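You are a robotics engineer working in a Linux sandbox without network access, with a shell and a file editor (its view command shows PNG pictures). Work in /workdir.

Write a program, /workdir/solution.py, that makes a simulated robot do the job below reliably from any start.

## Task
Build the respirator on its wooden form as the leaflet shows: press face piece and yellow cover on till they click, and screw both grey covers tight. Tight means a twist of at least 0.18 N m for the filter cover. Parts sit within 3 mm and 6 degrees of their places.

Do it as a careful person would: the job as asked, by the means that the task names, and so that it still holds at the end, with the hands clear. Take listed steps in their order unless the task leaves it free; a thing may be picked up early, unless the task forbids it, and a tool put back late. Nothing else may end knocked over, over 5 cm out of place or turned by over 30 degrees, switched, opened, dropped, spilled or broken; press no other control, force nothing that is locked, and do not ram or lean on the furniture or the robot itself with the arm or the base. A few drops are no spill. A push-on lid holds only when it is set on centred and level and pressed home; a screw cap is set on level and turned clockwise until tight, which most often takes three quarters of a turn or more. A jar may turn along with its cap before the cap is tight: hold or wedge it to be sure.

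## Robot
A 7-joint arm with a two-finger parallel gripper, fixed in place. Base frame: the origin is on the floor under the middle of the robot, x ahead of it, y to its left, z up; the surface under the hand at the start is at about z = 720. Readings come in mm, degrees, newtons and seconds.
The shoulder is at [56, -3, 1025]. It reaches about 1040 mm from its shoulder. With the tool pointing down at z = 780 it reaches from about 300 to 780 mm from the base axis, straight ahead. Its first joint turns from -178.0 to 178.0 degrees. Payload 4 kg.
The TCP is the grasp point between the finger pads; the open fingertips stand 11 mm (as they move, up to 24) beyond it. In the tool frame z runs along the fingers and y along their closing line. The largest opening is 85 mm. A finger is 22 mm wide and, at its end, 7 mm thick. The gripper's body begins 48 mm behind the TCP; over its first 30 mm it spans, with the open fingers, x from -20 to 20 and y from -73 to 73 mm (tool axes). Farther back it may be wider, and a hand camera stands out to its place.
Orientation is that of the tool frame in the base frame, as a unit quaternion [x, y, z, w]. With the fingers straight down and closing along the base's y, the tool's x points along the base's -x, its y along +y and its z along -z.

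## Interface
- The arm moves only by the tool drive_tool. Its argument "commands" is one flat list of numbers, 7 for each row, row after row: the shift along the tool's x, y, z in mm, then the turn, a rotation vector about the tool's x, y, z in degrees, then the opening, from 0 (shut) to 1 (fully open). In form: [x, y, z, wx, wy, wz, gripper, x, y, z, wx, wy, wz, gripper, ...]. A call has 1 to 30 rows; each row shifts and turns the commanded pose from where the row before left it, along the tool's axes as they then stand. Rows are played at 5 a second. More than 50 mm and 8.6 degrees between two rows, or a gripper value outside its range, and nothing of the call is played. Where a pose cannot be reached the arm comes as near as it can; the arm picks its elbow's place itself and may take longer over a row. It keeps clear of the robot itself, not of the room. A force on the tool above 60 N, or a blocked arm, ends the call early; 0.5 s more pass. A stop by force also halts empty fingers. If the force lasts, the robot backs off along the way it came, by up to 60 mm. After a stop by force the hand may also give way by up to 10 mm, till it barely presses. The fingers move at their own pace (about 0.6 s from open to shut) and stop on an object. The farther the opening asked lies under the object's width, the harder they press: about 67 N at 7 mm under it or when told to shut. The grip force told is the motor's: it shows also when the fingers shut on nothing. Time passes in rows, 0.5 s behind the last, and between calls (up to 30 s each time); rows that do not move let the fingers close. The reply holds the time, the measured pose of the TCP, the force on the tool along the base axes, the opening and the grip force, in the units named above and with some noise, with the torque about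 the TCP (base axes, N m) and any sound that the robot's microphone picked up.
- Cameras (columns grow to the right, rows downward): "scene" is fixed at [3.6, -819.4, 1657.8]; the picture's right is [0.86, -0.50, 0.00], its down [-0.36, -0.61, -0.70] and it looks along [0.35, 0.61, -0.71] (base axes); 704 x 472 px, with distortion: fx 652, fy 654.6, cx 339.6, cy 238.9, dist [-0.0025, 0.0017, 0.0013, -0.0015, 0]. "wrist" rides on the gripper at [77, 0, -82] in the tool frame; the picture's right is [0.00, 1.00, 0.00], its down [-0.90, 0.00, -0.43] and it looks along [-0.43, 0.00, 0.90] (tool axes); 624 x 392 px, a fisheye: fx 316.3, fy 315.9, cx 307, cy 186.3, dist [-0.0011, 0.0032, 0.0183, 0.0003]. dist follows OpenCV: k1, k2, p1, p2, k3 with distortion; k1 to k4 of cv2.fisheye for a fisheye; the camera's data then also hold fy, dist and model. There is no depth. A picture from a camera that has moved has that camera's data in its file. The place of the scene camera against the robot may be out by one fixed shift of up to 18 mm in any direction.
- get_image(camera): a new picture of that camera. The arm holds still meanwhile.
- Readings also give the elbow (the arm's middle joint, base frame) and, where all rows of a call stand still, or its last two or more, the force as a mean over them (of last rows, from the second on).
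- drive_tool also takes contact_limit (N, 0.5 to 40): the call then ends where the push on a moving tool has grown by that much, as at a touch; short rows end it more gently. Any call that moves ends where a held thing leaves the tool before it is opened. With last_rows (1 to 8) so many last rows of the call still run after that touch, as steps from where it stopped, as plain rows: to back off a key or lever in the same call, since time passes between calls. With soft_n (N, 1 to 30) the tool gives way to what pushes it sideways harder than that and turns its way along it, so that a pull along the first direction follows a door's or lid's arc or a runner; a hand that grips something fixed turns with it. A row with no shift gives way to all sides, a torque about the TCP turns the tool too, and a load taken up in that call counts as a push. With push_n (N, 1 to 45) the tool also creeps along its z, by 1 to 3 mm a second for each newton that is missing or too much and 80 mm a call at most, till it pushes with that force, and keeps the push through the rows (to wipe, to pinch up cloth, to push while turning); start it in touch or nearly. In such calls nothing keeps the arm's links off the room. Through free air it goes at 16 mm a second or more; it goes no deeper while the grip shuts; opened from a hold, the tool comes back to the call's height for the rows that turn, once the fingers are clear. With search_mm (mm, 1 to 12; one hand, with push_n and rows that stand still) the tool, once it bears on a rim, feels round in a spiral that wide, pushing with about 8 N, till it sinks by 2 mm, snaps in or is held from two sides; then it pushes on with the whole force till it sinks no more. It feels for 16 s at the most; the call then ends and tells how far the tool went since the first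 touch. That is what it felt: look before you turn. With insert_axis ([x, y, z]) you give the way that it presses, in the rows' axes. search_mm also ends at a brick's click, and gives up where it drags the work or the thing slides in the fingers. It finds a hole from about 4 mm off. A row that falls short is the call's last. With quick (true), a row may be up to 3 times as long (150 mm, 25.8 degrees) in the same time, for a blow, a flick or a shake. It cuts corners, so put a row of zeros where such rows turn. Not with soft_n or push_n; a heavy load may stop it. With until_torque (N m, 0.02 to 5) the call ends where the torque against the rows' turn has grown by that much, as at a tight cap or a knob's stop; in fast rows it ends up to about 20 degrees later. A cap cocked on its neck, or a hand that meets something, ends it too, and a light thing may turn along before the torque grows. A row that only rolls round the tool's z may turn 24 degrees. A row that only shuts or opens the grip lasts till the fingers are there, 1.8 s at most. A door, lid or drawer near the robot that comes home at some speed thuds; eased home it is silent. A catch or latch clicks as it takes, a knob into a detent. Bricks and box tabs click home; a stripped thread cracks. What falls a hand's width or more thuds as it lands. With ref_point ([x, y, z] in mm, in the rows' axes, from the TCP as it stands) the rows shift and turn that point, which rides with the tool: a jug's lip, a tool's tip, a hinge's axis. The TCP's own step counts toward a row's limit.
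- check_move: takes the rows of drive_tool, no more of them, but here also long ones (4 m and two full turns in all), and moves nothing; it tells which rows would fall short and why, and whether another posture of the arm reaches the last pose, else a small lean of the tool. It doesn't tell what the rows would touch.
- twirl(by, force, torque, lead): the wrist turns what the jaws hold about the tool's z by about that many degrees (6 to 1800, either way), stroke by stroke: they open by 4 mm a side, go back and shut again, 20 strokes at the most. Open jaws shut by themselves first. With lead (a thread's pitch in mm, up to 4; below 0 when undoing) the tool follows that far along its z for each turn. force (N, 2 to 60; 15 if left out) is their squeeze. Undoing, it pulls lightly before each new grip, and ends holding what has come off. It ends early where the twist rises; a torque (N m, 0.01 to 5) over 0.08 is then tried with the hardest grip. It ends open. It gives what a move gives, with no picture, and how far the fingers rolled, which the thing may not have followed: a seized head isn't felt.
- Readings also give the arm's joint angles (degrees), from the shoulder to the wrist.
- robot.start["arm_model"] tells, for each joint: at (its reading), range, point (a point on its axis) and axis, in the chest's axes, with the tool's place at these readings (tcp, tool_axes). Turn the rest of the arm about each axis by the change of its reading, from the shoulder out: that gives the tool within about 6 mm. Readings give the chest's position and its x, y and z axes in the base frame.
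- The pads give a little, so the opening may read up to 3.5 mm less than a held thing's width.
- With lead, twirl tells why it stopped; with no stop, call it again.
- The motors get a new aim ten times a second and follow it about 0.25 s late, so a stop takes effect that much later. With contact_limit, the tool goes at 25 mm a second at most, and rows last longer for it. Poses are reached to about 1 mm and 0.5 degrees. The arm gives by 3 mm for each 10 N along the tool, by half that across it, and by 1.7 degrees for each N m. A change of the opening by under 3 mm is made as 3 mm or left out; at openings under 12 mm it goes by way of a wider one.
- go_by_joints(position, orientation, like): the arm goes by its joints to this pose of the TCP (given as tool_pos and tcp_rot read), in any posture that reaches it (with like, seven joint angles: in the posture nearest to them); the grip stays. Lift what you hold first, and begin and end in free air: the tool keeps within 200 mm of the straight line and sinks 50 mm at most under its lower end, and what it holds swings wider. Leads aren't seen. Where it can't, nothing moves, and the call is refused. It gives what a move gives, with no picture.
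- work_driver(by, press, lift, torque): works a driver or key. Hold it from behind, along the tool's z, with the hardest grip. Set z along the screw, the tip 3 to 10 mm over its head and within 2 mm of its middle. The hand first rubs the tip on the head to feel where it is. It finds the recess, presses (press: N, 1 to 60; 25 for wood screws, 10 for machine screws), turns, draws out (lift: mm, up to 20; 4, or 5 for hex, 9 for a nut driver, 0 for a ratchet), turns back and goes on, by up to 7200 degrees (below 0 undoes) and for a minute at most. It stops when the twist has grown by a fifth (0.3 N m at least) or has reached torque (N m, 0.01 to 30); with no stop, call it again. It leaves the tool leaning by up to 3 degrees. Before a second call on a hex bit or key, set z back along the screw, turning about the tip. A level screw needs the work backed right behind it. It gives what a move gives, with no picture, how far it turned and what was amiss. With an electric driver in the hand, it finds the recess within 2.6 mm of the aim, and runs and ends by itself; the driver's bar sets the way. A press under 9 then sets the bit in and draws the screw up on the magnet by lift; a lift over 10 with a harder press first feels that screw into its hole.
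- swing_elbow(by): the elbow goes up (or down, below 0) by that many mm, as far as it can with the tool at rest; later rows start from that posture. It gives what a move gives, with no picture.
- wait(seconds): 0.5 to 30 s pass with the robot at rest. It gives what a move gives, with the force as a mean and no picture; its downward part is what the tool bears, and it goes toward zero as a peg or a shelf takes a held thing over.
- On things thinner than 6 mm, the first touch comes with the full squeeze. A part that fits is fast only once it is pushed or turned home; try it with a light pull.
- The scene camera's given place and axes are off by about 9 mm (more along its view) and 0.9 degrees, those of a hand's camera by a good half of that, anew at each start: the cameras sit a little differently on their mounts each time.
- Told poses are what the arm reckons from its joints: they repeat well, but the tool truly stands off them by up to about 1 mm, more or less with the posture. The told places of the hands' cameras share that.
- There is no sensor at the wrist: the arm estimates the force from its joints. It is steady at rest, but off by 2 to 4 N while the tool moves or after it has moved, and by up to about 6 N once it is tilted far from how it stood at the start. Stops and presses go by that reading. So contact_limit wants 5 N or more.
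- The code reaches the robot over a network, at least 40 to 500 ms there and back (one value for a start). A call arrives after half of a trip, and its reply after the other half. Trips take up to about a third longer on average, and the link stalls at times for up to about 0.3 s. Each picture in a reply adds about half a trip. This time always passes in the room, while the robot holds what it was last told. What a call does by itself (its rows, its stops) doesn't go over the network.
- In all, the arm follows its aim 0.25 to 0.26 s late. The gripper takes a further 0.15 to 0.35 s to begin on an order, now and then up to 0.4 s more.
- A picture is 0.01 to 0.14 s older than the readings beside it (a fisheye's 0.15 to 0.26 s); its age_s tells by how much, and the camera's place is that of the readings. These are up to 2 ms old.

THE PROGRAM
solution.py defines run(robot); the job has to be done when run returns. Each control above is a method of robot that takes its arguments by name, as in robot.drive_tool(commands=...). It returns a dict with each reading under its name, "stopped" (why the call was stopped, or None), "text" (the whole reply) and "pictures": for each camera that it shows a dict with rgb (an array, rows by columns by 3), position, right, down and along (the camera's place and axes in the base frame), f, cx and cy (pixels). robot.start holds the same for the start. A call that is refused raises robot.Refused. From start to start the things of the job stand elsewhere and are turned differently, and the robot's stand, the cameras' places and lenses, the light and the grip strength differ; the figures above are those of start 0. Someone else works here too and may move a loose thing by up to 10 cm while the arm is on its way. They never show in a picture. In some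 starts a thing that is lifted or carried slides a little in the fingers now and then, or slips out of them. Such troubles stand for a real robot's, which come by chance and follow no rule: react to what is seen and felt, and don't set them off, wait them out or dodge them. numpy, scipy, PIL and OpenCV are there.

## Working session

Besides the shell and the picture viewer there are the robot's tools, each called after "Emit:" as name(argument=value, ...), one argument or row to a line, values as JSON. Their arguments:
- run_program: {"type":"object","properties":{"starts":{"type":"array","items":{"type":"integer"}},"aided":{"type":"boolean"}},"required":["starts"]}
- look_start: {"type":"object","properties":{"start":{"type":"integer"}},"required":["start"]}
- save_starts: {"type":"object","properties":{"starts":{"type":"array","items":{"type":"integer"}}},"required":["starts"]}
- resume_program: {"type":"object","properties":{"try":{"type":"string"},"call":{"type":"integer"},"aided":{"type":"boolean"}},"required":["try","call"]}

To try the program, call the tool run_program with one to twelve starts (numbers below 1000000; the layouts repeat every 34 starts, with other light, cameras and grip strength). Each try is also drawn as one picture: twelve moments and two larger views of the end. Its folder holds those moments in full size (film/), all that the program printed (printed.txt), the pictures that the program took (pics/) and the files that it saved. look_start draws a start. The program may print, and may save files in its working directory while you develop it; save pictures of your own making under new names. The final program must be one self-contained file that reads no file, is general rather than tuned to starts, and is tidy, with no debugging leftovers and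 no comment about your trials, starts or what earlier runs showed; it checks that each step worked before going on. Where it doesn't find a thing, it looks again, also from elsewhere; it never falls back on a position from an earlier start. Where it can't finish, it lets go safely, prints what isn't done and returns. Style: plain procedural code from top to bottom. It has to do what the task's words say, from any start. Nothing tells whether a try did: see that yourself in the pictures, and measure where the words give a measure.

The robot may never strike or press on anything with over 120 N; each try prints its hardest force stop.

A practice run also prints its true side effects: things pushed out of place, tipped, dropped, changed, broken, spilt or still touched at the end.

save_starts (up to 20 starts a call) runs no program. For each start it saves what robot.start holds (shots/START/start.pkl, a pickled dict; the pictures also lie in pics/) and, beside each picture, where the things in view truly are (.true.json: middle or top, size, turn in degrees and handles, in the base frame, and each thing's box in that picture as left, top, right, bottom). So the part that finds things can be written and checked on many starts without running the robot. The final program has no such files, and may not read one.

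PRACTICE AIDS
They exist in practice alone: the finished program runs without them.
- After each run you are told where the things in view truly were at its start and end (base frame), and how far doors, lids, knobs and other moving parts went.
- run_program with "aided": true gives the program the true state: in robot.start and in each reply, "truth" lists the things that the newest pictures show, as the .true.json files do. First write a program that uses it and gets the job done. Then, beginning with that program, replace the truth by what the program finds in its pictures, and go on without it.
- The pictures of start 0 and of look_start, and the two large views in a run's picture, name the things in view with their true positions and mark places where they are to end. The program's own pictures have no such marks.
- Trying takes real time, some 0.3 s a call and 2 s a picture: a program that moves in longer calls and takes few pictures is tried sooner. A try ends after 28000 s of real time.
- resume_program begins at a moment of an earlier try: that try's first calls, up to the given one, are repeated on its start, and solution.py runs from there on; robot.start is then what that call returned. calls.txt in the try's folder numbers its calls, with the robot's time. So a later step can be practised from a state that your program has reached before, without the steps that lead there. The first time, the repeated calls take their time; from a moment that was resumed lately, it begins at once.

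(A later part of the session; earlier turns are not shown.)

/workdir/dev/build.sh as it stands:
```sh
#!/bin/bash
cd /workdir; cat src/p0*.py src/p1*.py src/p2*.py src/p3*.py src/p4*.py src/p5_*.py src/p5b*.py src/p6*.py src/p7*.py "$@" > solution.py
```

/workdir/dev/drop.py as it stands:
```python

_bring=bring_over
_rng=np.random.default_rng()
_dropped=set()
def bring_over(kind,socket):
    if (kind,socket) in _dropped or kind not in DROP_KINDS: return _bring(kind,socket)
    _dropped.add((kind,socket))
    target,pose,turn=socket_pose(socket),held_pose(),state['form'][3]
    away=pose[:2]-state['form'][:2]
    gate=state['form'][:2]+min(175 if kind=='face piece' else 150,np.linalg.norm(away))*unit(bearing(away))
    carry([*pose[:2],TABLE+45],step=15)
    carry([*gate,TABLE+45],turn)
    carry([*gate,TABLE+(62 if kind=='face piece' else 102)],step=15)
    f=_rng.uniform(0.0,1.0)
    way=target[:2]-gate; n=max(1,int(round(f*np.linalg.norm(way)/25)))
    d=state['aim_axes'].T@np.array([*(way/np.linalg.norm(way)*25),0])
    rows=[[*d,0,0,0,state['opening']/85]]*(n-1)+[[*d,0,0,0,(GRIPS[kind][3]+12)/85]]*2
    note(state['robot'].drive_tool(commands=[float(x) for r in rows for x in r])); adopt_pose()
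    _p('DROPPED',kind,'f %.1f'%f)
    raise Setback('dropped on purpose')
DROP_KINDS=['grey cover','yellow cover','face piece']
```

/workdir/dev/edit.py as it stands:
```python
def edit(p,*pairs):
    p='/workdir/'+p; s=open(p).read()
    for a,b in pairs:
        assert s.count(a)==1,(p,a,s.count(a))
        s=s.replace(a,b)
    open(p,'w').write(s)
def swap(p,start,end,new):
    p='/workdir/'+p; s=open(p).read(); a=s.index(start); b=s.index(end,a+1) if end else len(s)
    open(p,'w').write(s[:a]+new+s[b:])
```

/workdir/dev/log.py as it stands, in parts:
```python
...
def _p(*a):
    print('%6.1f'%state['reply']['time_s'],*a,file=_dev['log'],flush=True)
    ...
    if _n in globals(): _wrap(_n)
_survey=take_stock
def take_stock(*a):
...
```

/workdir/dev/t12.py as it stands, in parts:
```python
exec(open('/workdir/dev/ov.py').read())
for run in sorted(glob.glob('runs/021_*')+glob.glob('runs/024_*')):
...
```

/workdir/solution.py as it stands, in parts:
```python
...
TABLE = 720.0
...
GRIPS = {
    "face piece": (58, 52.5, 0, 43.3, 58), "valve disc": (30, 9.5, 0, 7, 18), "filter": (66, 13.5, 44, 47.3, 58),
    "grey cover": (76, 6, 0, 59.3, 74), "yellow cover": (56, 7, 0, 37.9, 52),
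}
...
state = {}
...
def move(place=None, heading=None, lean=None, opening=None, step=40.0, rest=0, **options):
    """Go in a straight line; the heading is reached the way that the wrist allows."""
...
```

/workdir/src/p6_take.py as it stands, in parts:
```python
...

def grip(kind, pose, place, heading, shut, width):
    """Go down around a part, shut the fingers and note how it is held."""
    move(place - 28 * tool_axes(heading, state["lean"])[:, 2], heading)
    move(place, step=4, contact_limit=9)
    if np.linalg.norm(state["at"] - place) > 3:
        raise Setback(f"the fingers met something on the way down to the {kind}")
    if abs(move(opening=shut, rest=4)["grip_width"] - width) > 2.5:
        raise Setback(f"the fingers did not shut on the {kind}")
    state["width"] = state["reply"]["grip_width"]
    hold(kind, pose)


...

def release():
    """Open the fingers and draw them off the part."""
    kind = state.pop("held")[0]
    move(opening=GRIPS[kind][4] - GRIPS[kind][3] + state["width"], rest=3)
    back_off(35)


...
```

```bash
cd /workdir && cat src/p5_find.py src/p5b_lie.py; ls runs | tail -8; for s in 16 17; do echo == $s; dev/L runs/026_start$s/log.txt 170 | head -30; done
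```

```text
# ---------------------------------------------------------------- finding parts

def in_sight(view, points):
    """Which points of a grid are in the picture, with neither fingers nor leaflet in front."""
    eye, shown = camera_pose(view)[0], sample(open_part(view), project(view, points))
    if state["leaflet"] is None:
        return shown
    depth, eye_depth = by_leaflet(points)[0], by_leaflet(eye)[0]
    _, aside, height = by_leaflet(points + (depth / (depth - eye_depth + 1e-9))[..., None] * (eye - points))
    hidden = (depth * eye_depth < 0) & (aside < 0) & (height < LEAFLET_TALL)
    return shown * ~hidden


def patch_shape(patches, turn, pitch):
    half = pitch * np.ceil(max(np.hypot(ahead, left) + outer for ahead, left, _, outer in patches) / pitch)
    local, shape = plan_grid([0, 0], half, pitch, 0)[..., :2], False
    for ahead, left, inner, outer in patches:
        distance = np.linalg.norm(local - ahead * unit(turn) - left * unit(turn + 90), axis=-1)
        shape = shape | ((distance >= inner) & (distance < outer))
    return shape


def colour_plans(views, colours, grid):
    """How much of each colour the pictures show on a grid, steep views counting most, and what is seen."""
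    plans, seen = dict.fromkeys(colours, 0), 0
    for view in views:
        eye, pixels = camera_pose(view)[0], project(view, grid)
        steep = (eye[2] - grid[..., 2]) / np.linalg.norm(grid - eye, axis=-1)
        weight = in_sight(view, grid) * (steep ** 4).astype(np.float32)
        plans = {colour: plan + weight * sample(coloured(view, colour), pixels) for colour, plan in plans.items()}
        seen = seen + weight
    return {colour: plan / (seen + 1e-6) for colour, plan in plans.items()}, (seen > 0.03).astype(np.float32)


def spot(views, kind, centre, half, foot=TABLE):
    """Scores and rough poses of what looks like a part in some pictures, the best first."""
    height, pattern = PATTERNS[kind]
    pitch, turns = (4.0, range(0, 360, 10)) if kind == "face piece" else (2.5, [0])
    grid = plan_grid(centre, half, pitch, foot + height)
    plans, seen = colour_plans(views, [colour for colour, _, _ in pattern], grid)
    scores = []
    for turn in turns:
        shares = [share(plans[colour], seen, patch_shape(patches, turn, pitch)) for colour, _, patches in pattern]
        scores.append(sum(part[1] * found for part, (found, _) in zip(pattern, shares)) * (shares[0][1] > 0.75))
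    score, turn = np.max(scores, axis=0), np.array(turns)[np.argmax(scores, axis=0)]
    peaks = (score == cv2.dilate(score, np.ones((15, 15)))) & (score > 0.3)
    found = [(value, np.array([*point[:2], foot, angle, 0, 0]))
             for value, point, angle in zip(score[peaks], grid[peaks], turn[peaks])]
    return sorted(found, key=lambda each: -each[0])


def find_parts(views, kind, centre, half):
    """Poses of the parts of a kind that stand on the table around a place."""
    poses = []
    for score, pose in spot(views, kind, centre, half)[:8]:
        showing = [view for view in views if in_sight(view, pose[None, None, :3] + [0, 0, 10]).all()]
        nearest = sorted(showing, key=lambda view: np.linalg.norm(camera_pose(view)[0] - pose[:3]))[:2]
        if score < 0.42 or not nearest:
            continue
        sight = camera_pose(nearest[0])[0] - pose[:3] - PATTERNS[kind][0] * UP
        nearer, reach = np.array([*(sight / sight[2]), 0, 0, 0]), np.ceil(4 * nearest[0]["f"] / np.linalg.norm(sight))
        turns = (-10, -6, -2, 2, 6, 10) if kind == "face piece" else (0,)
        pose, quality = max((fit(nearest, kind, pose + [0, 0, 0, turn, 0, 0], on_table(len(turns) > 1) + [nearer], reach)
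                             for turn in turns), key=lambda each: each[1])
        pose -= (pose[2] - TABLE) * nearer
        if score * quality > 0.33 and all(np.linalg.norm(pose[:2] - other[:2]) > 15 for other in poses):
            poses.append(pose)
    return poses


def bare_table(views):
    """A grid around the form, and for each point how much bare table some pictures show around it."""
    grid = plan_grid(state["form"], 650, 5, TABLE + 10)
    plans, seen = colour_plans(views, ["white"], grid)
    return grid, 5 * cv2.distanceTransform(((plans["white"] > 0.6) * seen).astype(np.uint8), cv2.DIST_L2, 5)


def note_table(views):
    """Widen what is known of the table: how far it reaches toward the robot, to the right and to the left."""
    grid, room = bare_table(views)
    ahead, left = by_form(grid)
    labels = cv2.connectedComponents(((room > 20) & (ahead < BOARD_HALF)).astype(np.uint8))[1]
    top = np.isin(labels, labels[np.hypot(ahead, left) < 170]) & (labels > 0)
    reaches = [way[top].max(initial=BOARD_HALF) + 20 for way in (-ahead, -left, left)]
    state["table"] = np.maximum(state.get("table", 0), reaches)


def note_room(views):
    """Note the spots within easy reach, with the room that each of them has."""
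    grid, room = bare_table(views)
    span = np.linalg.norm(grid[..., :2] - state["shoulder"][:2], axis=-1)
    usable = (span > 340) & (span < 640) & (by_leaflet(grid)[0] < -70) & (from_ends(grid) > 170)
    state["room"] = np.column_stack([grid[usable][:, :2], room[usable]])


def survey(sweep):
    """Pictures of the table on both sides of the form; they also tell where the leaflet stands."""
    form, rows = state["form"], []
    ahead, stops = ((-20, (380, 290, 200)), (-130, (450, 300, 150)), (70, (500, 400, 100)))[sweep % 3]
    rise(TABLE + 300)
    for side in (-1, 1):
        rows.append([look_from(beside(form, ahead, side * left), TABLE + 300, form[3] - side * 90)
                     for left in stops[::-side]])
    note_table(rows[0] + rows[1])
    if state["leaflet"] is None:
        state["leaflet"] = find_leaflet(rows)
    return rows[0] + rows[1] + [look_from(beside(form, 100, 0), TABLE + 300, form[3] + 180)]


def take_stock():
    """Find the leaflet, the loose parts and the free room."""
    for sweep in range(3):
        views = survey(sweep)
        if state["leaflet"] is not None:
            state["parts"] = {kind: find_parts(views, kind, state["form"], 600) for kind in GRIPS}
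            return note_room(views)
    raise Unfinished("the leaflet was not found")


# ---------------------------------------------------------------- finding how a fallen part lies

@lru_cache(maxsize=None)
def solid_outline(kind, slant):
    """Points and tangents on the edges of a small part, seen from so many degrees off its axis toward its x."""
    tubes, middle = SOLIDS[kind][:2]
    eye = np.array([unit(slant)[1], 0, unit(slant)[0]])
    rings = sorted({(radius, height) for tube in tubes for radius in tube[:2] if radius for height in tube[2:]})
    edges = [[*(radius * unit(angle)), height, *unit(angle + 90), 0] for radius, height in rings
             for angle in np.linspace(0, 360, int(12 + 1.2 * radius), endpoint=False)]
    edges += [[0, side * outer, height, 0, 0, 1] for _, outer, low, high in tubes for side in (-1, 1)
              for height in np.arange(low + 1, high, 3 / eye[0].clip(0.01)) if eye[0] > 0.2]
    points, tangents = np.hsplit(np.array(edges), 2)
    rays = points[:, None] + np.arange(0.5, 70, 0.5)[:, None] * eye
    radius, height = np.linalg.norm(rays[..., :2], axis=-1), rays[..., 2]
    grille = [(0, tubes[0][0], *tubes[-1][2:])] if "cover" in kind else []
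    hidden = np.any([(radius > 1.01 * inner) & (radius < outer - 0.1) & (height > low + 0.1) & (height < high - 0.1)
                     for inner, outer, low, high in tubes + grille], axis=(0, 2))
    return points[~hidden] - middle * UP, tangents[~hidden]


def edge_field(view, colour, blur):
    """The direction, as a doubled angle, and the certainty of the edges in and around a colour."""
    def directions(image, faint):
        smooth = cv2.GaussianBlur(image, (0, 0), 0.7)
        slope = np.atleast_3d(cv2.Sobel(smooth, -1, 1, 0) + 1j * cv2.Sobel(smooth, -1, 0, 1)) / 8
        return (slope ** 2).sum(axis=2) / ((np.abs(slope) ** 2).sum(axis=2) + faint ** 2)

    mask = coloured(view, colour)
    field = directions(view["tone"], 0.02) * cv2.dilate(mask, np.ones((5, 5)))
    if colour != "grey":
        field = (field + directions(mask, 0.15)) / 2
    field *= open_part(view)
    return cv2.GaussianBlur(np.dstack([field.real, field.imag]).astype(np.float32), (0, 0), blur)


def best_middle(views, fields, kind, middles, axis):
    """Of many middles, that at which a part with a given axis matches best: score, middle, axis."""
    centre, scores = middles.mean(axis=0), 0
    for view, field in zip(views, fields):
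        eye = camera_pose(view)[0] - centre
        aside = np.cross(axis, eye) + 1e-6
        frame = np.array([np.cross(aside, axis), aside, axis])
        frame /= np.linalg.norm(frame, axis=1, keepdims=True)
        points, tangents = solid_outline(kind, 2 * round(bearing([axis @ eye, np.linalg.norm(aside)]) / 2))
        pixels = project(view, centre + np.array([points, points + tangents]) @ frame)
        along = (pixels[1] - pixels[0]) @ [1, 1j]
        wanted = -along ** 2 / (np.abs(along) * np.abs(along).max() + 1e-9)
        shifts = project(view, middles)
        found = sample(field, pixels[0] + (shifts - shifts[len(shifts) // 2])[:, None])
        scores = scores + (found[..., 0] @ wanted.real + found[..., 1] @ wanted.imag) / np.sqrt(100 * np.abs(wanted).sum())
    return scores.max() / len(views), middles[scores.argmax()], axis


def how_it_lies(views, kind, guess):
    """The pose of a small part that may lie any way up near a place, and how well it matches."""
    def lattice(halves, step):
        return np.stack(np.meshgrid(*[np.arange(-half, half + 0.01, step) for half in halves]), axis=-1).reshape(-1, 3)

    def sphere(count):
        heights = np.linspace(1, -1, count)
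        axes = np.column_stack([*(np.sqrt(1 - heights ** 2) * unit(137.508 * np.arange(count))), heights])
        return axes[heights >= {"valve disc": -0.75, "filter": -0.05, "cup": 0.6}.get(kind, -1)]

    def ranked(fields, middles, axes):
        return sorted((best_middle(views, fields, kind, middles, axis) for axis in axes), key=lambda each: -each[0])

    _, height, colour, least = SOLIDS[kind]
    rough, sharp = ([edge_field(view, colour, blur) for view in views] for blur in (1.8, 0.8))
    fine, middle = sphere(1500), guess[:3] + height * UP
    tries = [ranked(sharp, near + lattice((3, 3, 3), 1), fine[np.abs(fine @ axis) > np.cos(np.radians(12))])[0]
             for _, near, axis in ranked(rough, middle + lattice((15, 15, 24), 3), sphere(200))[:10]]
    score, middle, axis = max(tries, key=lambda each: each[0])
    tilt = Rotation.align_vectors(axis, UP)[0].as_rotvec(degrees=True)
    return np.array([*(middle - height * axis), 0, *tilt[:2]]), score / least


def on_the_table(place, margin):
    depth, aside, _ = by_leaflet(place[:3])
    within = np.linalg.norm(place[:2] - state["shoulder"][:2]) < 900 and (depth < 0 or aside > 0)
    return within and min(from_ends(place) - 25, state["table"][0] + by_form(place)[0]) > margin


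def suspects(views, kind, place, half):
    """Rough poses of what looks like a part at any height, other than those known, the likeliest first."""
    known = [pose[:2] for pose in state["parts"][kind]]
    known += [socket_pose(socket)[:2] for built, socket in state["built"] if built == kind]
    found = [each for foot in range(-8, 80, 12) for each in spot(views, kind, place, half, TABLE + foot)]
    if kind == "grey cover":
        found += [each for foot in (0, 16) for each in spot(views, "grey lump", place, half, TABLE + foot)]
    poses = []
    for _, pose in sorted(found, key=lambda each: np.linalg.norm(each[1][:2] - place[:2]) / 2000 - each[0]):
        if on_the_table(pose, 20) and (pose[2] < TABLE + 35 or on_board(pose, 30)):
            if all(np.linalg.norm(pose[:2] - other) > 22 for other in known):
                known.append(pose[:2])
                poses.append(pose)
    return poses


def look_around(kind, pose):
    """Three close pictures of a place, from three sides."""
    height = max(TABLE + (160 if kind == "face piece" else 125), pose[2] + 75)
    rise(height)
    headings = outward(pose) + np.array([-120, 0, 120]) * (1 if wrap(state["heading"] - outward(pose)) < 0 else -1)
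    return [look_from(pose[:2] - 0.6 * (height + 70 - pose[2]) * unit(heading), height, heading) for heading in headings]


def how_face_lies(views, guess):
    """The pose of a face piece that may lie askew near a place, found by its cups, and how well it matches."""
    found = [each for foot in range(-8, 60, 8) for each in spot(views, "face piece", guess, 130, TABLE + foot)]
    score, guess = max(found, key=lambda each: each[0], default=(0, guess))
    cups, matches = zip(*[how_it_lies(views, "cup", np.array([*beside(guess, 0, left), guess[2] + 8]))
                          for left in (CUP_APART, -CUP_APART)])
    ups = np.array([pose_axes(cup)[:, 2] for cup in cups])
    left, right = np.array(cups)[:, :3] + SOLIDS["cup"][1] * ups
    if score < 0.5 or abs(np.linalg.norm(left - right) - 2 * CUP_APART) > 5:
        return guess, 0
    axes = Rotation.align_vectors([left - right, ups.sum(axis=0)], np.eye(3)[1:])[0].as_matrix()
    pose = as_pose((left + right) / 2 - SOLIDS["cup"][1] * axes[:, 2], axes)
    return fit(views, "face piece", pose, np.diag([3, 3, 3, 3, 4, 4]), reach=3)[0], min(matches)


def examine(kind, guess):
    """The pose of the part at a suspect place, or None if there is none, and the pictures taken."""
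    views = look_around(kind, guess)
    pose, match = how_face_lies(views, guess) if kind == "face piece" else how_it_lies(views, kind, guess)
    built = any(np.linalg.norm(pose[:3] - home_pose(*step)[:3]) < 4 for step in state["built"] if step[0] == kind)
    return (pose if match > 1 and on_the_table(pose, 10) and not built else None), views


def locate(kind, place):
    """Search for a part that has got away, first near a place, then all over the table."""
    tried = []
    for sweep in range(-1, 3):
        if sweep < 0:
            rise(TABLE + 280)
            heading = outward(place)
            wide = [look_from(place[:2] - 60 * unit(heading + turn), TABLE + 280, heading + turn) for turn in (-90, 0, 90)]
        else:
            wide = survey(sweep)
        note_room(wide)
        found = suspects(wide, kind, place, 260 if sweep < 0 else 800)
        for guess in [pose for pose in found if all(np.linalg.norm(pose[:2] - other) > 15 for other in tried)][:4]:
            pose, views = examine(kind, guess)
            if pose is not None:
                return pose, views
            tried.append(guess[:2])
    raise Unfinished(f"a {kind} is missing")


024_start12
024_start16
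024_start17
025_start16
026_start11
026_start12
026_start16
026_start17
== 16
 23.2 calibrate [[ 510. -155. 720. 0. 0. 0.]] -> [{},{},{},{},{}]
 41.6 find_leaflet [[[{},{},{}],[{},{},{}]]] -> [698.7 -65.8 720. 358. 224.7]
 45.5 parts {'face piece': 1, 'valve disc': 3, 'filter': 2, 'grey cover': 2, 'yellow cover': 1} [264.9 555.1 565. ]
 77.3 DROPPED face piece f 1.0
 106.3 EXAMINE face piece 18 guess [ 516.8 -173.2 724. ] got (([ 517.5, -167.3, 779.8]), 'tilt 24') truth ([515.0, -168.0, 780.0], 25)
 106.3 plan_righting [face piece,[ 513.1 -155.3 751.6 6.4 22.9 8.3],arr] -> [[ 519.5 -142.6 833.6],109.96,25,0.68,68,0,45]
 121.8 grip [face piece,[ 513.1 -155.3 751.6 6.4 22.9 8.3],[ 519.5 -142.6 833.6],109.96,0,45] RAISES Setback('the fingers did not shut on the face piece')
 150.2 EXAMINE face piece 24 guess [ 516. -171. 724.] got (([ 517.8, -167.3, 779.7]), 'tilt 24') truth ([515.0, -168.0, 780.0], 25)
 150.2 plan_righting [face piece,[ 513.5 -155.4 751.3 6.9 22.5 8.1],arr] -> [[ 519.3 -142.5 833.3],109.91,25,1.07,68,0,45]
 165.3 grip [face piece,[ 513.5 -155.4 751.3 6.9 22.5 8.1],[ 519.3 -142.5 833.3],109.91,0,45] RAISES Setback('the fingers did not shut on the face piece')
 194.0 EXAMINE face piece 30 guess [ 515. -170.4 724. ] got (([ 517. , -166.1, 779.2]), 'tilt 23') truth ([514.0, -167.0, 779.0], 23)
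 194.0 plan_righting [face piece,[ 513.4 -154.6 750.7 6.7 21.7 6.9],arr] -> [[ 517.8 -140.8 832.4],107.70,25,2.22,68,0,45]
 208.8 grip [face piece,[ 513.4 -154.6 750.7 6.7 21.7 6.9],[ 517.8 -140.8 832.4],107.70,0,45] RAISES Setback('the fingers did not shut on the face piece')
 237.2 EXAMINE face piece 36 guess [ 513.8 -169.3 724. ] got (([ 517. , -165.9, 778.9]), 'tilt 22') truth ([514.0, -166.0, 778.0], 22)
 237.2 plan_righting [face piece,[ 513.5 -154.9 750.1 6.9 20.8 6.6],arr] -> [[ 517. -138.9 832. ],107.55,20,-1.84,68,0,45]
 251.9 grip [face piece,[ 513.5 -154.9 750.1 6.9 20.8 6.6],[ 517. -138.9 832. ],107.55,0,45] RAISES Setback('the fingers did not shut on the face piece')
 280.3 EXAMINE face piece 42 guess [ 512.8 -172. 724. ] got (([ 516.3, -165.2, 778.2]), 'tilt 21') truth ([513.0, -166.0, 778.0], 21)
 280.3 plan_righting [face piece,[ 513. -154.3 749.4 7.2 20.5 6.2],arr] -> [[ 515.7 -137.9 831.2],106.70,20,-1.45,68,0,45]
 295.3 grip [face piece,[ 513. -154.3 749.4 7.2 20.5 6.2],[ 515.7 -137.9 831.2],106.70,0,45] RAISES Setback('the fingers did not shut on the face piece')
 323.7 EXAMINE face piece 48 guess [ 515.2 -171. 724. ] got (([ 515.7, -164.9, 778.3]), 'tilt 21') truth ([513.0, -166.0, 778.0], 21)
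 323.7 plan_righting [face piece,[ 512.8 -154.2 749.4 6.6 20.3 5.5],arr] -> [[ 515. -137.5 831.1],105.16,20,-1.00,68,0,45]
 338.3 grip [face piece,[ 512.8 -154.2 749.4 6.6 20.3 5.5],[ 515. -137.5 831.1],105.16,0,45] RAISES Setback('the fingers did not shut on the face piece')
 366.4 EXAMINE face piece 54 guess [ 514.6 -170.9 724. ] got (([ 515.4, -165. , 778.2]), 'tilt 21') truth ([513.0, -166.0, 778.0], 21)
 366.4 plan_righting [face piece,[ 512.5 -154.3 749.3 6.6 20.3 5.4],arr] -> [[ 514.7 -137.6 831. ],104.99,20,-1.03,68,0,45]
 380.5 grip [face piece,[ 512.5 -154.3 749.3 6.6 20.3 5.4],[ 514.7 -137.6 831. ],104.99,0,45] RAISES Setback('the fingers did not shut on the face piece')
 409.1 EXAMINE face piece 60 guess [ 514.6 -171.2 724. ] got (([ 514.9, -165.1, 778.4]), 'tilt 21') truth ([512.0, -166.0, 778.0], 21)
 409.1 plan_righting [face piece,[ 512.4 -154.3 749.4 6.5 20.5 4.6],arr] -> [[ 513.6 -137.8 831.2],102.74,20,-0.97,68,0,45]
 423.4 grip [face piece,[ 512.4 -154.3 749.4 6.5 20.5 4.6],[ 513.6 -137.8 831.2],102.74,0,45] RAISES Setback('the fingers did not shut on the face piece')
 451.6 EXAMINE face piece 66 guess [ 513. -171.4 724. ] got (([ 515.2, -165. , 778.4]), 'tilt 21') truth ([512.0, -166.0, 778.0], 21)
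 451.6 plan_righting [face piece,[ 512.7 -154.2 749.5 6.8 20.4 4.6],arr] -> [[ 513.6 -137.7 831.3],102.73,20,-0.89,68,0,45]
== 17
 29.2 calibrate [[565. 365. 720. 45. 0. 0.]] -> [{},{},{},{},{}]
 52.5 find_leaflet [[[{},{},{}],[{},{},{}]]] -> [721.2 478.7 720. 40. 223.2]
 57.3 parts {'face piece': 1, 'valve disc': 3, 'filter': 2, 'grey cover': 2, 'yellow cover': 1} [264.7 539.4 564.8]
 89.0 DROPPED face piece f 0.7
 124.1 EXAMINE face piece 18 guess [510.3 404.3 712. ] got (([519.4, 399.1, 776.9]), 'tilt 28') truth ([517.0, 397.0, 776.0], 29)
 124.1 plan_righting [face piece,[530. 388.8 749.7 38.7 -19.8 -20.4],arr] -> [[529.3 381.8 832.4],135.83,-30,-1.60,68,0,45]
 140.6 grip [face piece,[530. 388.8 749.7 38.7 -19.8 -20.4],[529.3 381.8 832.4],135.83,0,45] RAISES Setback('the fingers did not shut on the face piece')
 174.1 EXAMINE face piece 24 guess [513.4 402.5 724. ] got (([519.7, 399.1, 777.1]), 'tilt 27') truth ([518.0, 397.0, 776.0], 28)
 174.1 plan_righting [face piece,[530.2 389.3 749.6 38.5 -18.8 -20.1],arr] -> [[530.6 380.2 832.8],136.88,-25,2.48,68,0,45]
 190.1 grip [face piece,[530.2 389.3 749.6 38.5 -18.8 -20.1],[530.6 380.2 832.8],136.88,0,45] RAISES Setback('the fingers did not shut on the face piece')
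 224.1 EXAMINE face piece 30 guess [515.1 400.1 724. ] got (([520.3, 399.2, 777.1]), 'tilt 27') truth ([518.0, 397.0, 776.0], 28)
 224.1 plan_righting [face piece,[530.7 389.5 749.5 38.3 -18.6 -20. ],arr] -> [[531. 380. 832.6],137.05,-25,2.34,68,0,45]
 240.3 grip [face piece,[530.7 389.5 749.5 38.3 -18.6 -20. ],[531. 380. 832.6],137.05,0,45] RAISES Setback('the fingers did not shut on the face piece')
 274.4 EXAMINE face piece 36 guess [511.5 403.5 712. ] got (([520. , 398.9, 777.2]), 'tilt 28') truth ([518.0, 397.0, 776.0], 28)
 274.4 plan_righting [face piece,[530.4 388.5 749.9 38.2 -19.9 -20.1],arr] -> [[529.8 381.5 832.7],135.24,-30,-1.70,68,0,45]
 291.0 grip [face piece,[530.4 388.5 749.9 38.2 -19.9 -20.1],[529.8 381.5 832.7],135.24,0,45] RAISES Setback('the fingers did not shut on the face piece')
 324.5 EXAMINE face piece 42 guess [514.3 401.7 724. ] got (([520.6, 399.3, 777. ]), 'tilt 27') truth ([519.0, 397.0, 777.0], 27)
 324.5 plan_righting [face piece,[531. 389.6 749.5 38. -18.7 -20. ],arr] -> [[531.2 380.1 832.6],136.92,-25,2.38,68,0,45]
 340.3 grip [face piece,[531. 389.6 749.5 38. -18.7 -20. ],[531.2 380.1 832.6],136.92,0,45] RAISES Setback('the fingers did not shut on the face piece')
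 374.2 EXAMINE face piece 48 guess [515.4 400. 724. ] got (([520.9, 399.4, 777.2]), 'tilt 27') truth ([519.0, 398.0, 776.0], 27)
 374.2 plan_righting [face piece,[531.3 390.1 749.6 37.7 -18. -19.9],arr] -> [[531.4 379.5 832.5],137.92,-25,1.81,68,0,45]
 389.9 grip [face piece,[531.3 390.1 749.6 37.7 -18. -19.9],[531.4 379.5 832.5],137.92,0,45] RAISES Setback('the fingers did not shut on the face piece')
 423.9 EXAMINE face piece 54 guess [512. 403.1 712. ] got (([520.8, 400. , 777.1]), 'tilt 26') truth ([519.0, 398.0, 776.0], 26)
 423.9 plan_righting [face piece,[531.2 391. 749.3 37.6 -17.2 -19.8],arr] -> [[531.2 379.3 831.9],139.09,-25,1.26,68,0,45]
 440.0 grip [face piece,[531.2 391. 749.3 37.6 -17.2 -19.8],[531.2 379.3 831.9],139.09,0,45] RAISES Setback('the fingers did not shut on the face piece')
 474.1 EXAMINE face piece 60 guess [516. 403.1 724. ] got (([520.7, 400.5, 777.2]), 'tilt 26') truth ([519.0, 399.0, 776.0], 26)
 474.1 plan_righting [face piece,[531. 391.6 749.3 37.7 -17. -19.8],arr] -> [[531.1 379.7 831.9],139.47,-25,1.10,68,0,45]
 490.6 grip [face piece,[531. 391.6 749.3 37.7 -17. -19.8],[531.1 379.7 831.9],139.47,0,45] RAISES Setback('the fingers did not shut on the face piece')
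 524.5 EXAMINE face piece 66 guess [512.4 402.9 724. ] got (([520.5, 400.3, 777.1]), 'tilt 26') truth ([518.0, 399.0, 776.0], 26)
 524.5 plan_righting [face piece,[530.9 391.5 749.3 37.7 -16.8 -19.8],arr] -> [[531. 379.5 831.9],139.68,-25,1.04,68,0,45]
```

```bash
cd /workdir && ls runs/026_start16 | head -20; head -c 1500 runs/026_start16/calls.txt; echo; awk '$0 ~ /12[0-3]\.[0-9]/' runs/026_start16/calls.txt | head
```

```text
calls.txt
e018.pkl
e024.pkl
e030.pkl
e036.pkl
e042.pkl
e048.pkl
e054.pkl
e060.pkl
e066.pkl
e072.pkl
film
film.png
log.txt
pics
printed.txt
solution.py
v000.pkl
v001.pkl
v002.pkl
1 8.6 s go_by_joints
2 9.5 s drive_tool
3 9.6 s get_image
4 11.4 s drive_tool
5 11.5 s get_image
6 14.7 s drive_tool
7 14.8 s get_image
8 18.0 s drive_tool
9 18.0 s get_image
10 20.0 s drive_tool
11 20.0 s get_image
12 23.2 s drive_tool
13 23.3 s get_image
14 25.4 s drive_tool
15 30.3 s drive_tool
16 30.4 s get_image
17 31.8 s drive_tool
18 31.8 s get_image
19 33.2 s drive_tool
20 33.3 s get_image
21 38.7 s drive_tool
22 38.8 s get_image
23 40.2 s drive_tool
24 40.2 s get_image
25 41.6 s drive_tool
26 41.7 s get_image
27 45.5 s drive_tool
28 45.5 s get_image
29 51.4 s drive_tool
30 53.4 s go_by_joints
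31 58.5 s drive_tool
32 59.5 s drive_tool
33 59.5 s get_image
34 61.3 s drive_tool
35 62.2 s drive_tool
36 62.3 s get_image
37 63.9 s drive_tool
38 65.8 s drive_tool
39 67.8 s drive_tool
40 69.1 s drive_tool
41 73.7 s drive_tool
42 74.7 s drive_tool
43 77.3 s drive_tool
44 78.7 s drive_tool
45 79.6 s drive_tool
46 80.4 s drive_tool
47 81.1 s drive_tool
48 82.3 s drive_tool
49 83.4 s drive_tool
50 87.0 s drive_tool
51 87.1 s get_image
52 90.3 s drive_tool
53 90.3 s get_image
54 93.6 s drive_tool
55 93.6 s get_image
56 97.0 s drive_tool
57 98.6 s drive_tool
58 98.6 s get_image
59 102.4 s drive_tool
60 102.5 s get_image
61 106.3 s drive_tool
62 106.3 s get_image
63 111.9 s drive_tool
64 114.5 s drive_tool
65 115.8 s drive_tool
66 116.8 s drive_tool
67 117.5 s drive_tool
68 119.7 s drive_tool
69 121.8 s drive_tool
70 123.4 s drive_tool
71 124.3 s drive_tool
72 125.1 s drive_tool
73 
69 121.8 s drive_tool
70 123.4 s drive_tool
```

```bash
cd /workdir && cat > /tmp/e.py <<'EOF'
import sys; sys.path.insert(0,'/workdir/dev')
from edit import *
edit('src/p6_take.py',
('''def grip(kind, pose, place, heading, shut, width):
    """Go down around a part, shut the fingers and note how it is held."""
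''','''def grip(kind, pose, place, heading, shut, width, give=2.5):
    """Go down around a part, shut the fingers and note how it is held."""
    state["came"] = state["opening"]
'''),
('''["grip_width"] - width) > 2.5:''','''["grip_width"] - width) > give:'''),
('''def release():
    """Open the fingers and draw them off the part."""
    kind = state.pop("held")[0]
    move(opening=GRIPS[kind][4] - GRIPS[kind][3] + state["width"], rest=3)
''','''def release(opening):
    """Open the fingers and draw them off the part."""
    state.pop("held")
    move(opening=opening, rest=3)
'''),
('''    release()
    return np.array([*pose[:2], TABLE''','''    release(state["came"])
    return np.array([*pose[:2], TABLE'''),
('''    grip(kind, pose, place, heading, shut, width)
''','''    grip(kind, pose, place, heading, shut, width, give=10 if kind == "face piece" else 3)
'''))
edit('src/p7_build.py',('        release()\n','        release(GRIPS[kind][4])\n'))
edit('dev/log.py',("""_survey=take_stock""","""_grip=grip
def grip(*a,**k):
    try: return _grip(*a,**k)
    finally: _p('   width',a[0],state['reply']['grip_width'],state['reply']['finger_force'])
_survey=take_stock"""))
EOF
python3 /tmp/e.py; sed -i "s/^DROP_KINDS=.*/DROP_KINDS=['face piece','valve disc','filter']/" dev/drop.py; dev/build.sh dev/log.py dev/drop.py; python3 -c "import ast;ast.parse(open('solution.py').read())"; grep -n "filter" runs/026_start12/log.txt | grep -E "lower|check_hold|inspect" | cut -c1-200
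```

```text
104: 349.9 lower [filter,0] -> True
106: 357.1 inspect [filter,0] -> [[402.9 392.5 783.5 44.8 -1.2 -0.2],True]
120: 390.8 lower [filter,1] -> False
138: 479.4 lower [filter,1] -> True
140: 486.7 inspect [filter,1] -> [[464.8 330.4 783.5 45.1 -0.2 0.7],True]
```

Emit:
run_program(
  starts=[16,17,18,19],
  aided=true,
)

```text
start 16: the program ran to its end; ended at 1647 s after 847 calls; force stops 0; side effects: none; picture: runs/027_start16/film.png
truly, at the start (base frame, mm): valve disc middle [427.0, -36.0, 729.0], turned 166.0 degrees; valve disc middle [644.0, -188.0, 729.0], turned -37.0 degrees; valve disc middle [519.0, -301.0, 729.0], turned -39.0 degrees; pleated filter middle [361.0, -192.0, 731.0], turned 141.0 degrees; pleated filter middle [406.0, -424.0, 731.0], turned -116.0 degrees; respirator face piece middle [470.0, 116.0, 751.0], turned 60.0 degrees; filter cover middle [610.0, -290.0, 732.0], turned 115.0 degrees; filter cover middle [335.0, -293.0, 732.0], turned -119.0 degrees; outlet cover middle [435.0, -339.0, 731.0], turned 53.0 degrees; glove pack middle [460.0, -530.0, 739.0], turned -1.0 degrees
truly, at the end (base frame, mm): valve disc middle [460.0, -150.0, 788.0], turned -10.0 degrees; pleated filter middle [513.0, -107.0, 794.0], turned 130.0 degrees; pleated filter middle [512.0, -194.0, 794.0], turned -103.0 degrees; respirator face piece middle [509.0, -150.0, 764.0], turned -90.0 degrees; filter cover middle [512.0, -106.0, 796.0], turned -72.0 degrees; filter cover middle [512.0, -194.0, 796.0], turned -83.0 degrees; outlet cover middle [460.0, -150.0, 790.0], turned 96.0 degrees; respirator leaflet middle [799.0, -70.0, 853.0], turned -91.0 degrees; glove pack middle [460.0, -530.0, 739.0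], turned -1.0 degrees
truly, parts that move: brown carton left wall turns from 90 (shut) to 0 (open) degrees: 2 at the start, 2 to 2 on the way, 2 at the end; brown carton left bottom flap turns from 90 (shut) to 0 (open) degrees: 0 at the start, 0 to 0 on the way, 0 at the end; brown carton left top flap turns from 90 (shut) to 0 (open) degrees: 0 at the start, 0 to 0 on the way, 0 at the end; brown carton front top flap turns from 90 (shut) to 0 (open) degrees: 0 at the start, 0 to 0 on the way, 0 at the end; brown carton front bottom flap turns from 90 (shut) to 0 (open) degrees: 0 at the start, 0 to 0 on the way, 0 at the end
Beginning again with the face piece: dropped on purpose.
Beginning again with the valve disc: dropped on purpose.
Beginning again with the valve disc: dropped on purpose.
Beginning again with the valve disc: dropped on purpose.
Beginning again with the filter: dropped on purpose.
Beginning again with the filter: dropped on purpose.
Beginning again with the grey cover: the grey cover is not home.
The respirator is built.
mount [-1.7 -3.4 -4.4 -1.  -0.5 -0.2] form [ 510.2 -150.2   -0. ]

start 17: the program ran to its end; ended at 845 s after 438 calls; force stops 0; side effects: none; picture: runs/027_start17/film.png
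truly, at the start (base frame, mm): valve disc middle [427.0, 228.0, 729.0], turned 76.0 degrees; valve disc middle [401.0, 577.0, 729.0], turned -7.0 degrees; valve disc middle [416.0, 309.0, 729.0], turned 174.0 degrees; pleated filter middle [622.0, 177.0, 731.0], turned -133.0 degrees; pleated filter middle [579.0, 112.0, 731.0], turned 74.0 degrees; respirator face piece middle [286.0, 495.0, 751.0], turned 16.0 degrees; filter cover middle [527.0, 544.0, 732.0], turned 165.0 degrees; filter cover middle [729.0, 216.0, 732.0], turned -107.0 degrees; outlet cover middle [493.0, 128.0, 731.0], turned 152.0 degrees; glove pack middle [806.0, 57.0, 739.0], turned 44.0 degrees; thermometer box middle [877.0, -14.0, 740.0], turned 46.0 degrees
truly, at the end (base frame, mm): valve disc middle [427.0, 228.0, 729.0], turned 76.0 degrees; valve disc middle [401.0, 577.0, 729.0], turned -7.0 degrees; valve disc middle [551.0, 404.0, 789.0], turned 114.0 degrees; pleated filter middle [622.0, 177.0, 731.0], turned -133.0 degrees; pleated filter middle [579.0, 112.0, 731.0], turned 74.0 degrees; respirator face piece middle [572.0, 360.0, 764.0], turned -45.0 degrees; filter cover middle [527.0, 544.0, 732.0], turned 165.0 degrees; filter cover middle [729.0, 216.0, 732.0], turned -107.0 degrees; outlet cover middle [493.0, 128.0, 731.0], turned 152.0 degrees
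Beginning again with the face piece: the face piece slipped out of the fingers.
Beginning again with the valve disc: dropped on purpose.
Stopped: a fallen valve disc could not be set up again. Not put on: valve disc, valve disc, valve disc, filter, filter, grey cover, grey cover, yellow cover.
mount [ 7.1 -3.4 -4.4 -0.6 -0.1 -0.1] form [572.1 361.   45. ]

start 18: the program ran to its end; ended at 950 s after 472 calls; force stops 0; side effects: none; picture: runs/027_start18/film.png
truly, at the start (base frame, mm): valve disc middle [628.0, 7.0, 729.0], turned 148.0 degrees; valve disc middle [358.0, -230.0, 729.0], turned -94.0 degrees; valve disc middle [543.0, 39.0, 729.0], turned 110.0 degrees; pleated filter middle [556.0, -422.0, 731.0], turned -164.0 degrees; pleated filter middle [652.0, -432.0, 731.0], turned 39.0 degrees; respirator face piece middle [415.0, 27.0, 751.0], turned 109.0 degrees; filter cover middle [620.0, -274.0, 732.0], turned -72.0 degrees; filter cover middle [642.0, -135.0, 732.0], turned -4.0 degrees; outlet cover middle [408.0, -354.0, 731.0], turned 96.0 degrees; respirator leaflet middle [816.0, -65.0, 853.0], turned -92.0 degrees
truly, at the end (base frame, mm): valve disc middle [628.0, 7.0, 729.0], turned 148.0 degrees; valve disc middle [414.0, -169.0, 728.0], turned 41.0 degrees; valve disc middle [543.0, 39.0, 729.0], turned 110.0 degrees; pleated filter middle [556.0, -422.0, 731.0], turned -164.0 degrees; pleated filter middle [652.0, -432.0, 731.0], turned 39.0 degrees; respirator face piece middle [509.0, -150.0, 764.0], turned -90.0 degrees; filter cover middle [620.0, -274.0, 732.0], turned -72.0 degrees; filter cover middle [642.0, -135.0, 732.0], turned -4.0 degrees; outlet cover middle [408.0, -354.0, 731.0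], turned 96.0 degrees; respirator leaflet middle [816.0, -65.0, 853.0], turned -92.0 degrees
Beginning again with the face piece: dropped on purpose.
While setting the face piece up: the face piece slipped out of the fingers.
Beginning again with the valve disc: dropped on purpose.
Stopped: a fallen valve disc could not be set up again. Not put on: valve disc, valve disc, valve disc, filter, filter, grey cover, grey cover, yellow cover.
mount [ -0.7  -2.  -12.7  -0.4  -0.2   0. ] form [ 509.7 -150.6   -0. ]

start 19: the program ran to its end; ended at 1170 s after 630 calls; force stops 0; side effects: none; picture: runs/027_start19/film.png
truly, at the start (base frame, mm): valve disc middle [206.0, 605.0, 729.0], turned 129.0 degrees; valve disc middle [655.0, 479.0, 729.0], turned -117.0 degrees; valve disc middle [588.0, 520.0, 729.0], turned -153.0 degrees; pleated filter middle [452.0, 261.0, 731.0], turned 120.0 degrees; pleated filter middle [374.0, 284.0, 731.0], turned -134.0 degrees; respirator face piece middle [373.0, 535.0, 751.0], turned -161.0 degrees; filter cover middle [573.0, 130.0, 732.0], turned 82.0 degrees; filter cover middle [692.0, 162.0, 732.0], turned 102.0 degrees; outlet cover middle [677.0, 322.0, 731.0], turned 170.0 degrees
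truly, at the end (base frame, mm): valve disc middle [206.0, 605.0, 729.0], turned 129.0 degrees; valve disc middle [508.0, 429.0, 788.0], turned -114.0 degrees; valve disc middle [572.0, 375.0, 788.0], turned 6.0 degrees; pleated filter middle [452.0, 261.0, 731.0], turned 120.0 degrees; pleated filter middle [374.0, 284.0, 731.0], turned -134.0 degrees; respirator face piece middle [536.0, 395.0, 764.0], turned -45.0 degrees; filter cover middle [573.0, 130.0, 732.0], turned 82.0 degrees; filter cover middle [692.0, 162.0, 732.0], turned 102.0 degrees; outlet cover middle [677.0, 322.0, 731.0], turned 170.0 degrees; respirator leaflet middle [774.0, 577.0, 853.0], turned -39.0 degrees; glove pack middle [771.0, 92.0, 739.0], turned 44.0 degrees
Beginning again with the face piece: dropped on purpose.
Beginning again with the face piece: the held thing left the tool.
Beginning again with the valve disc: dropped on purpose.
Beginning again with the valve disc: the valve disc is not where it was seen.
While setting the valve disc up: the fingers met something on the way down to the valve disc.
While setting the valve disc up: the fingers met something on the way down to the valve disc.
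While setting the valve disc up: the fingers met something on the way down to the valve disc.
While setting the valve disc up: the fingers met something on the way down to the valve disc.
Stopped: a fallen valve disc could not be set up again. Not put on: valve disc, valve disc, filter, filter, grey cover, grey cover, yellow cover.
mount [-4.1  1.8  1.3 -0.2  0.1  0.1] form [537.5 397.4  45. ]
```

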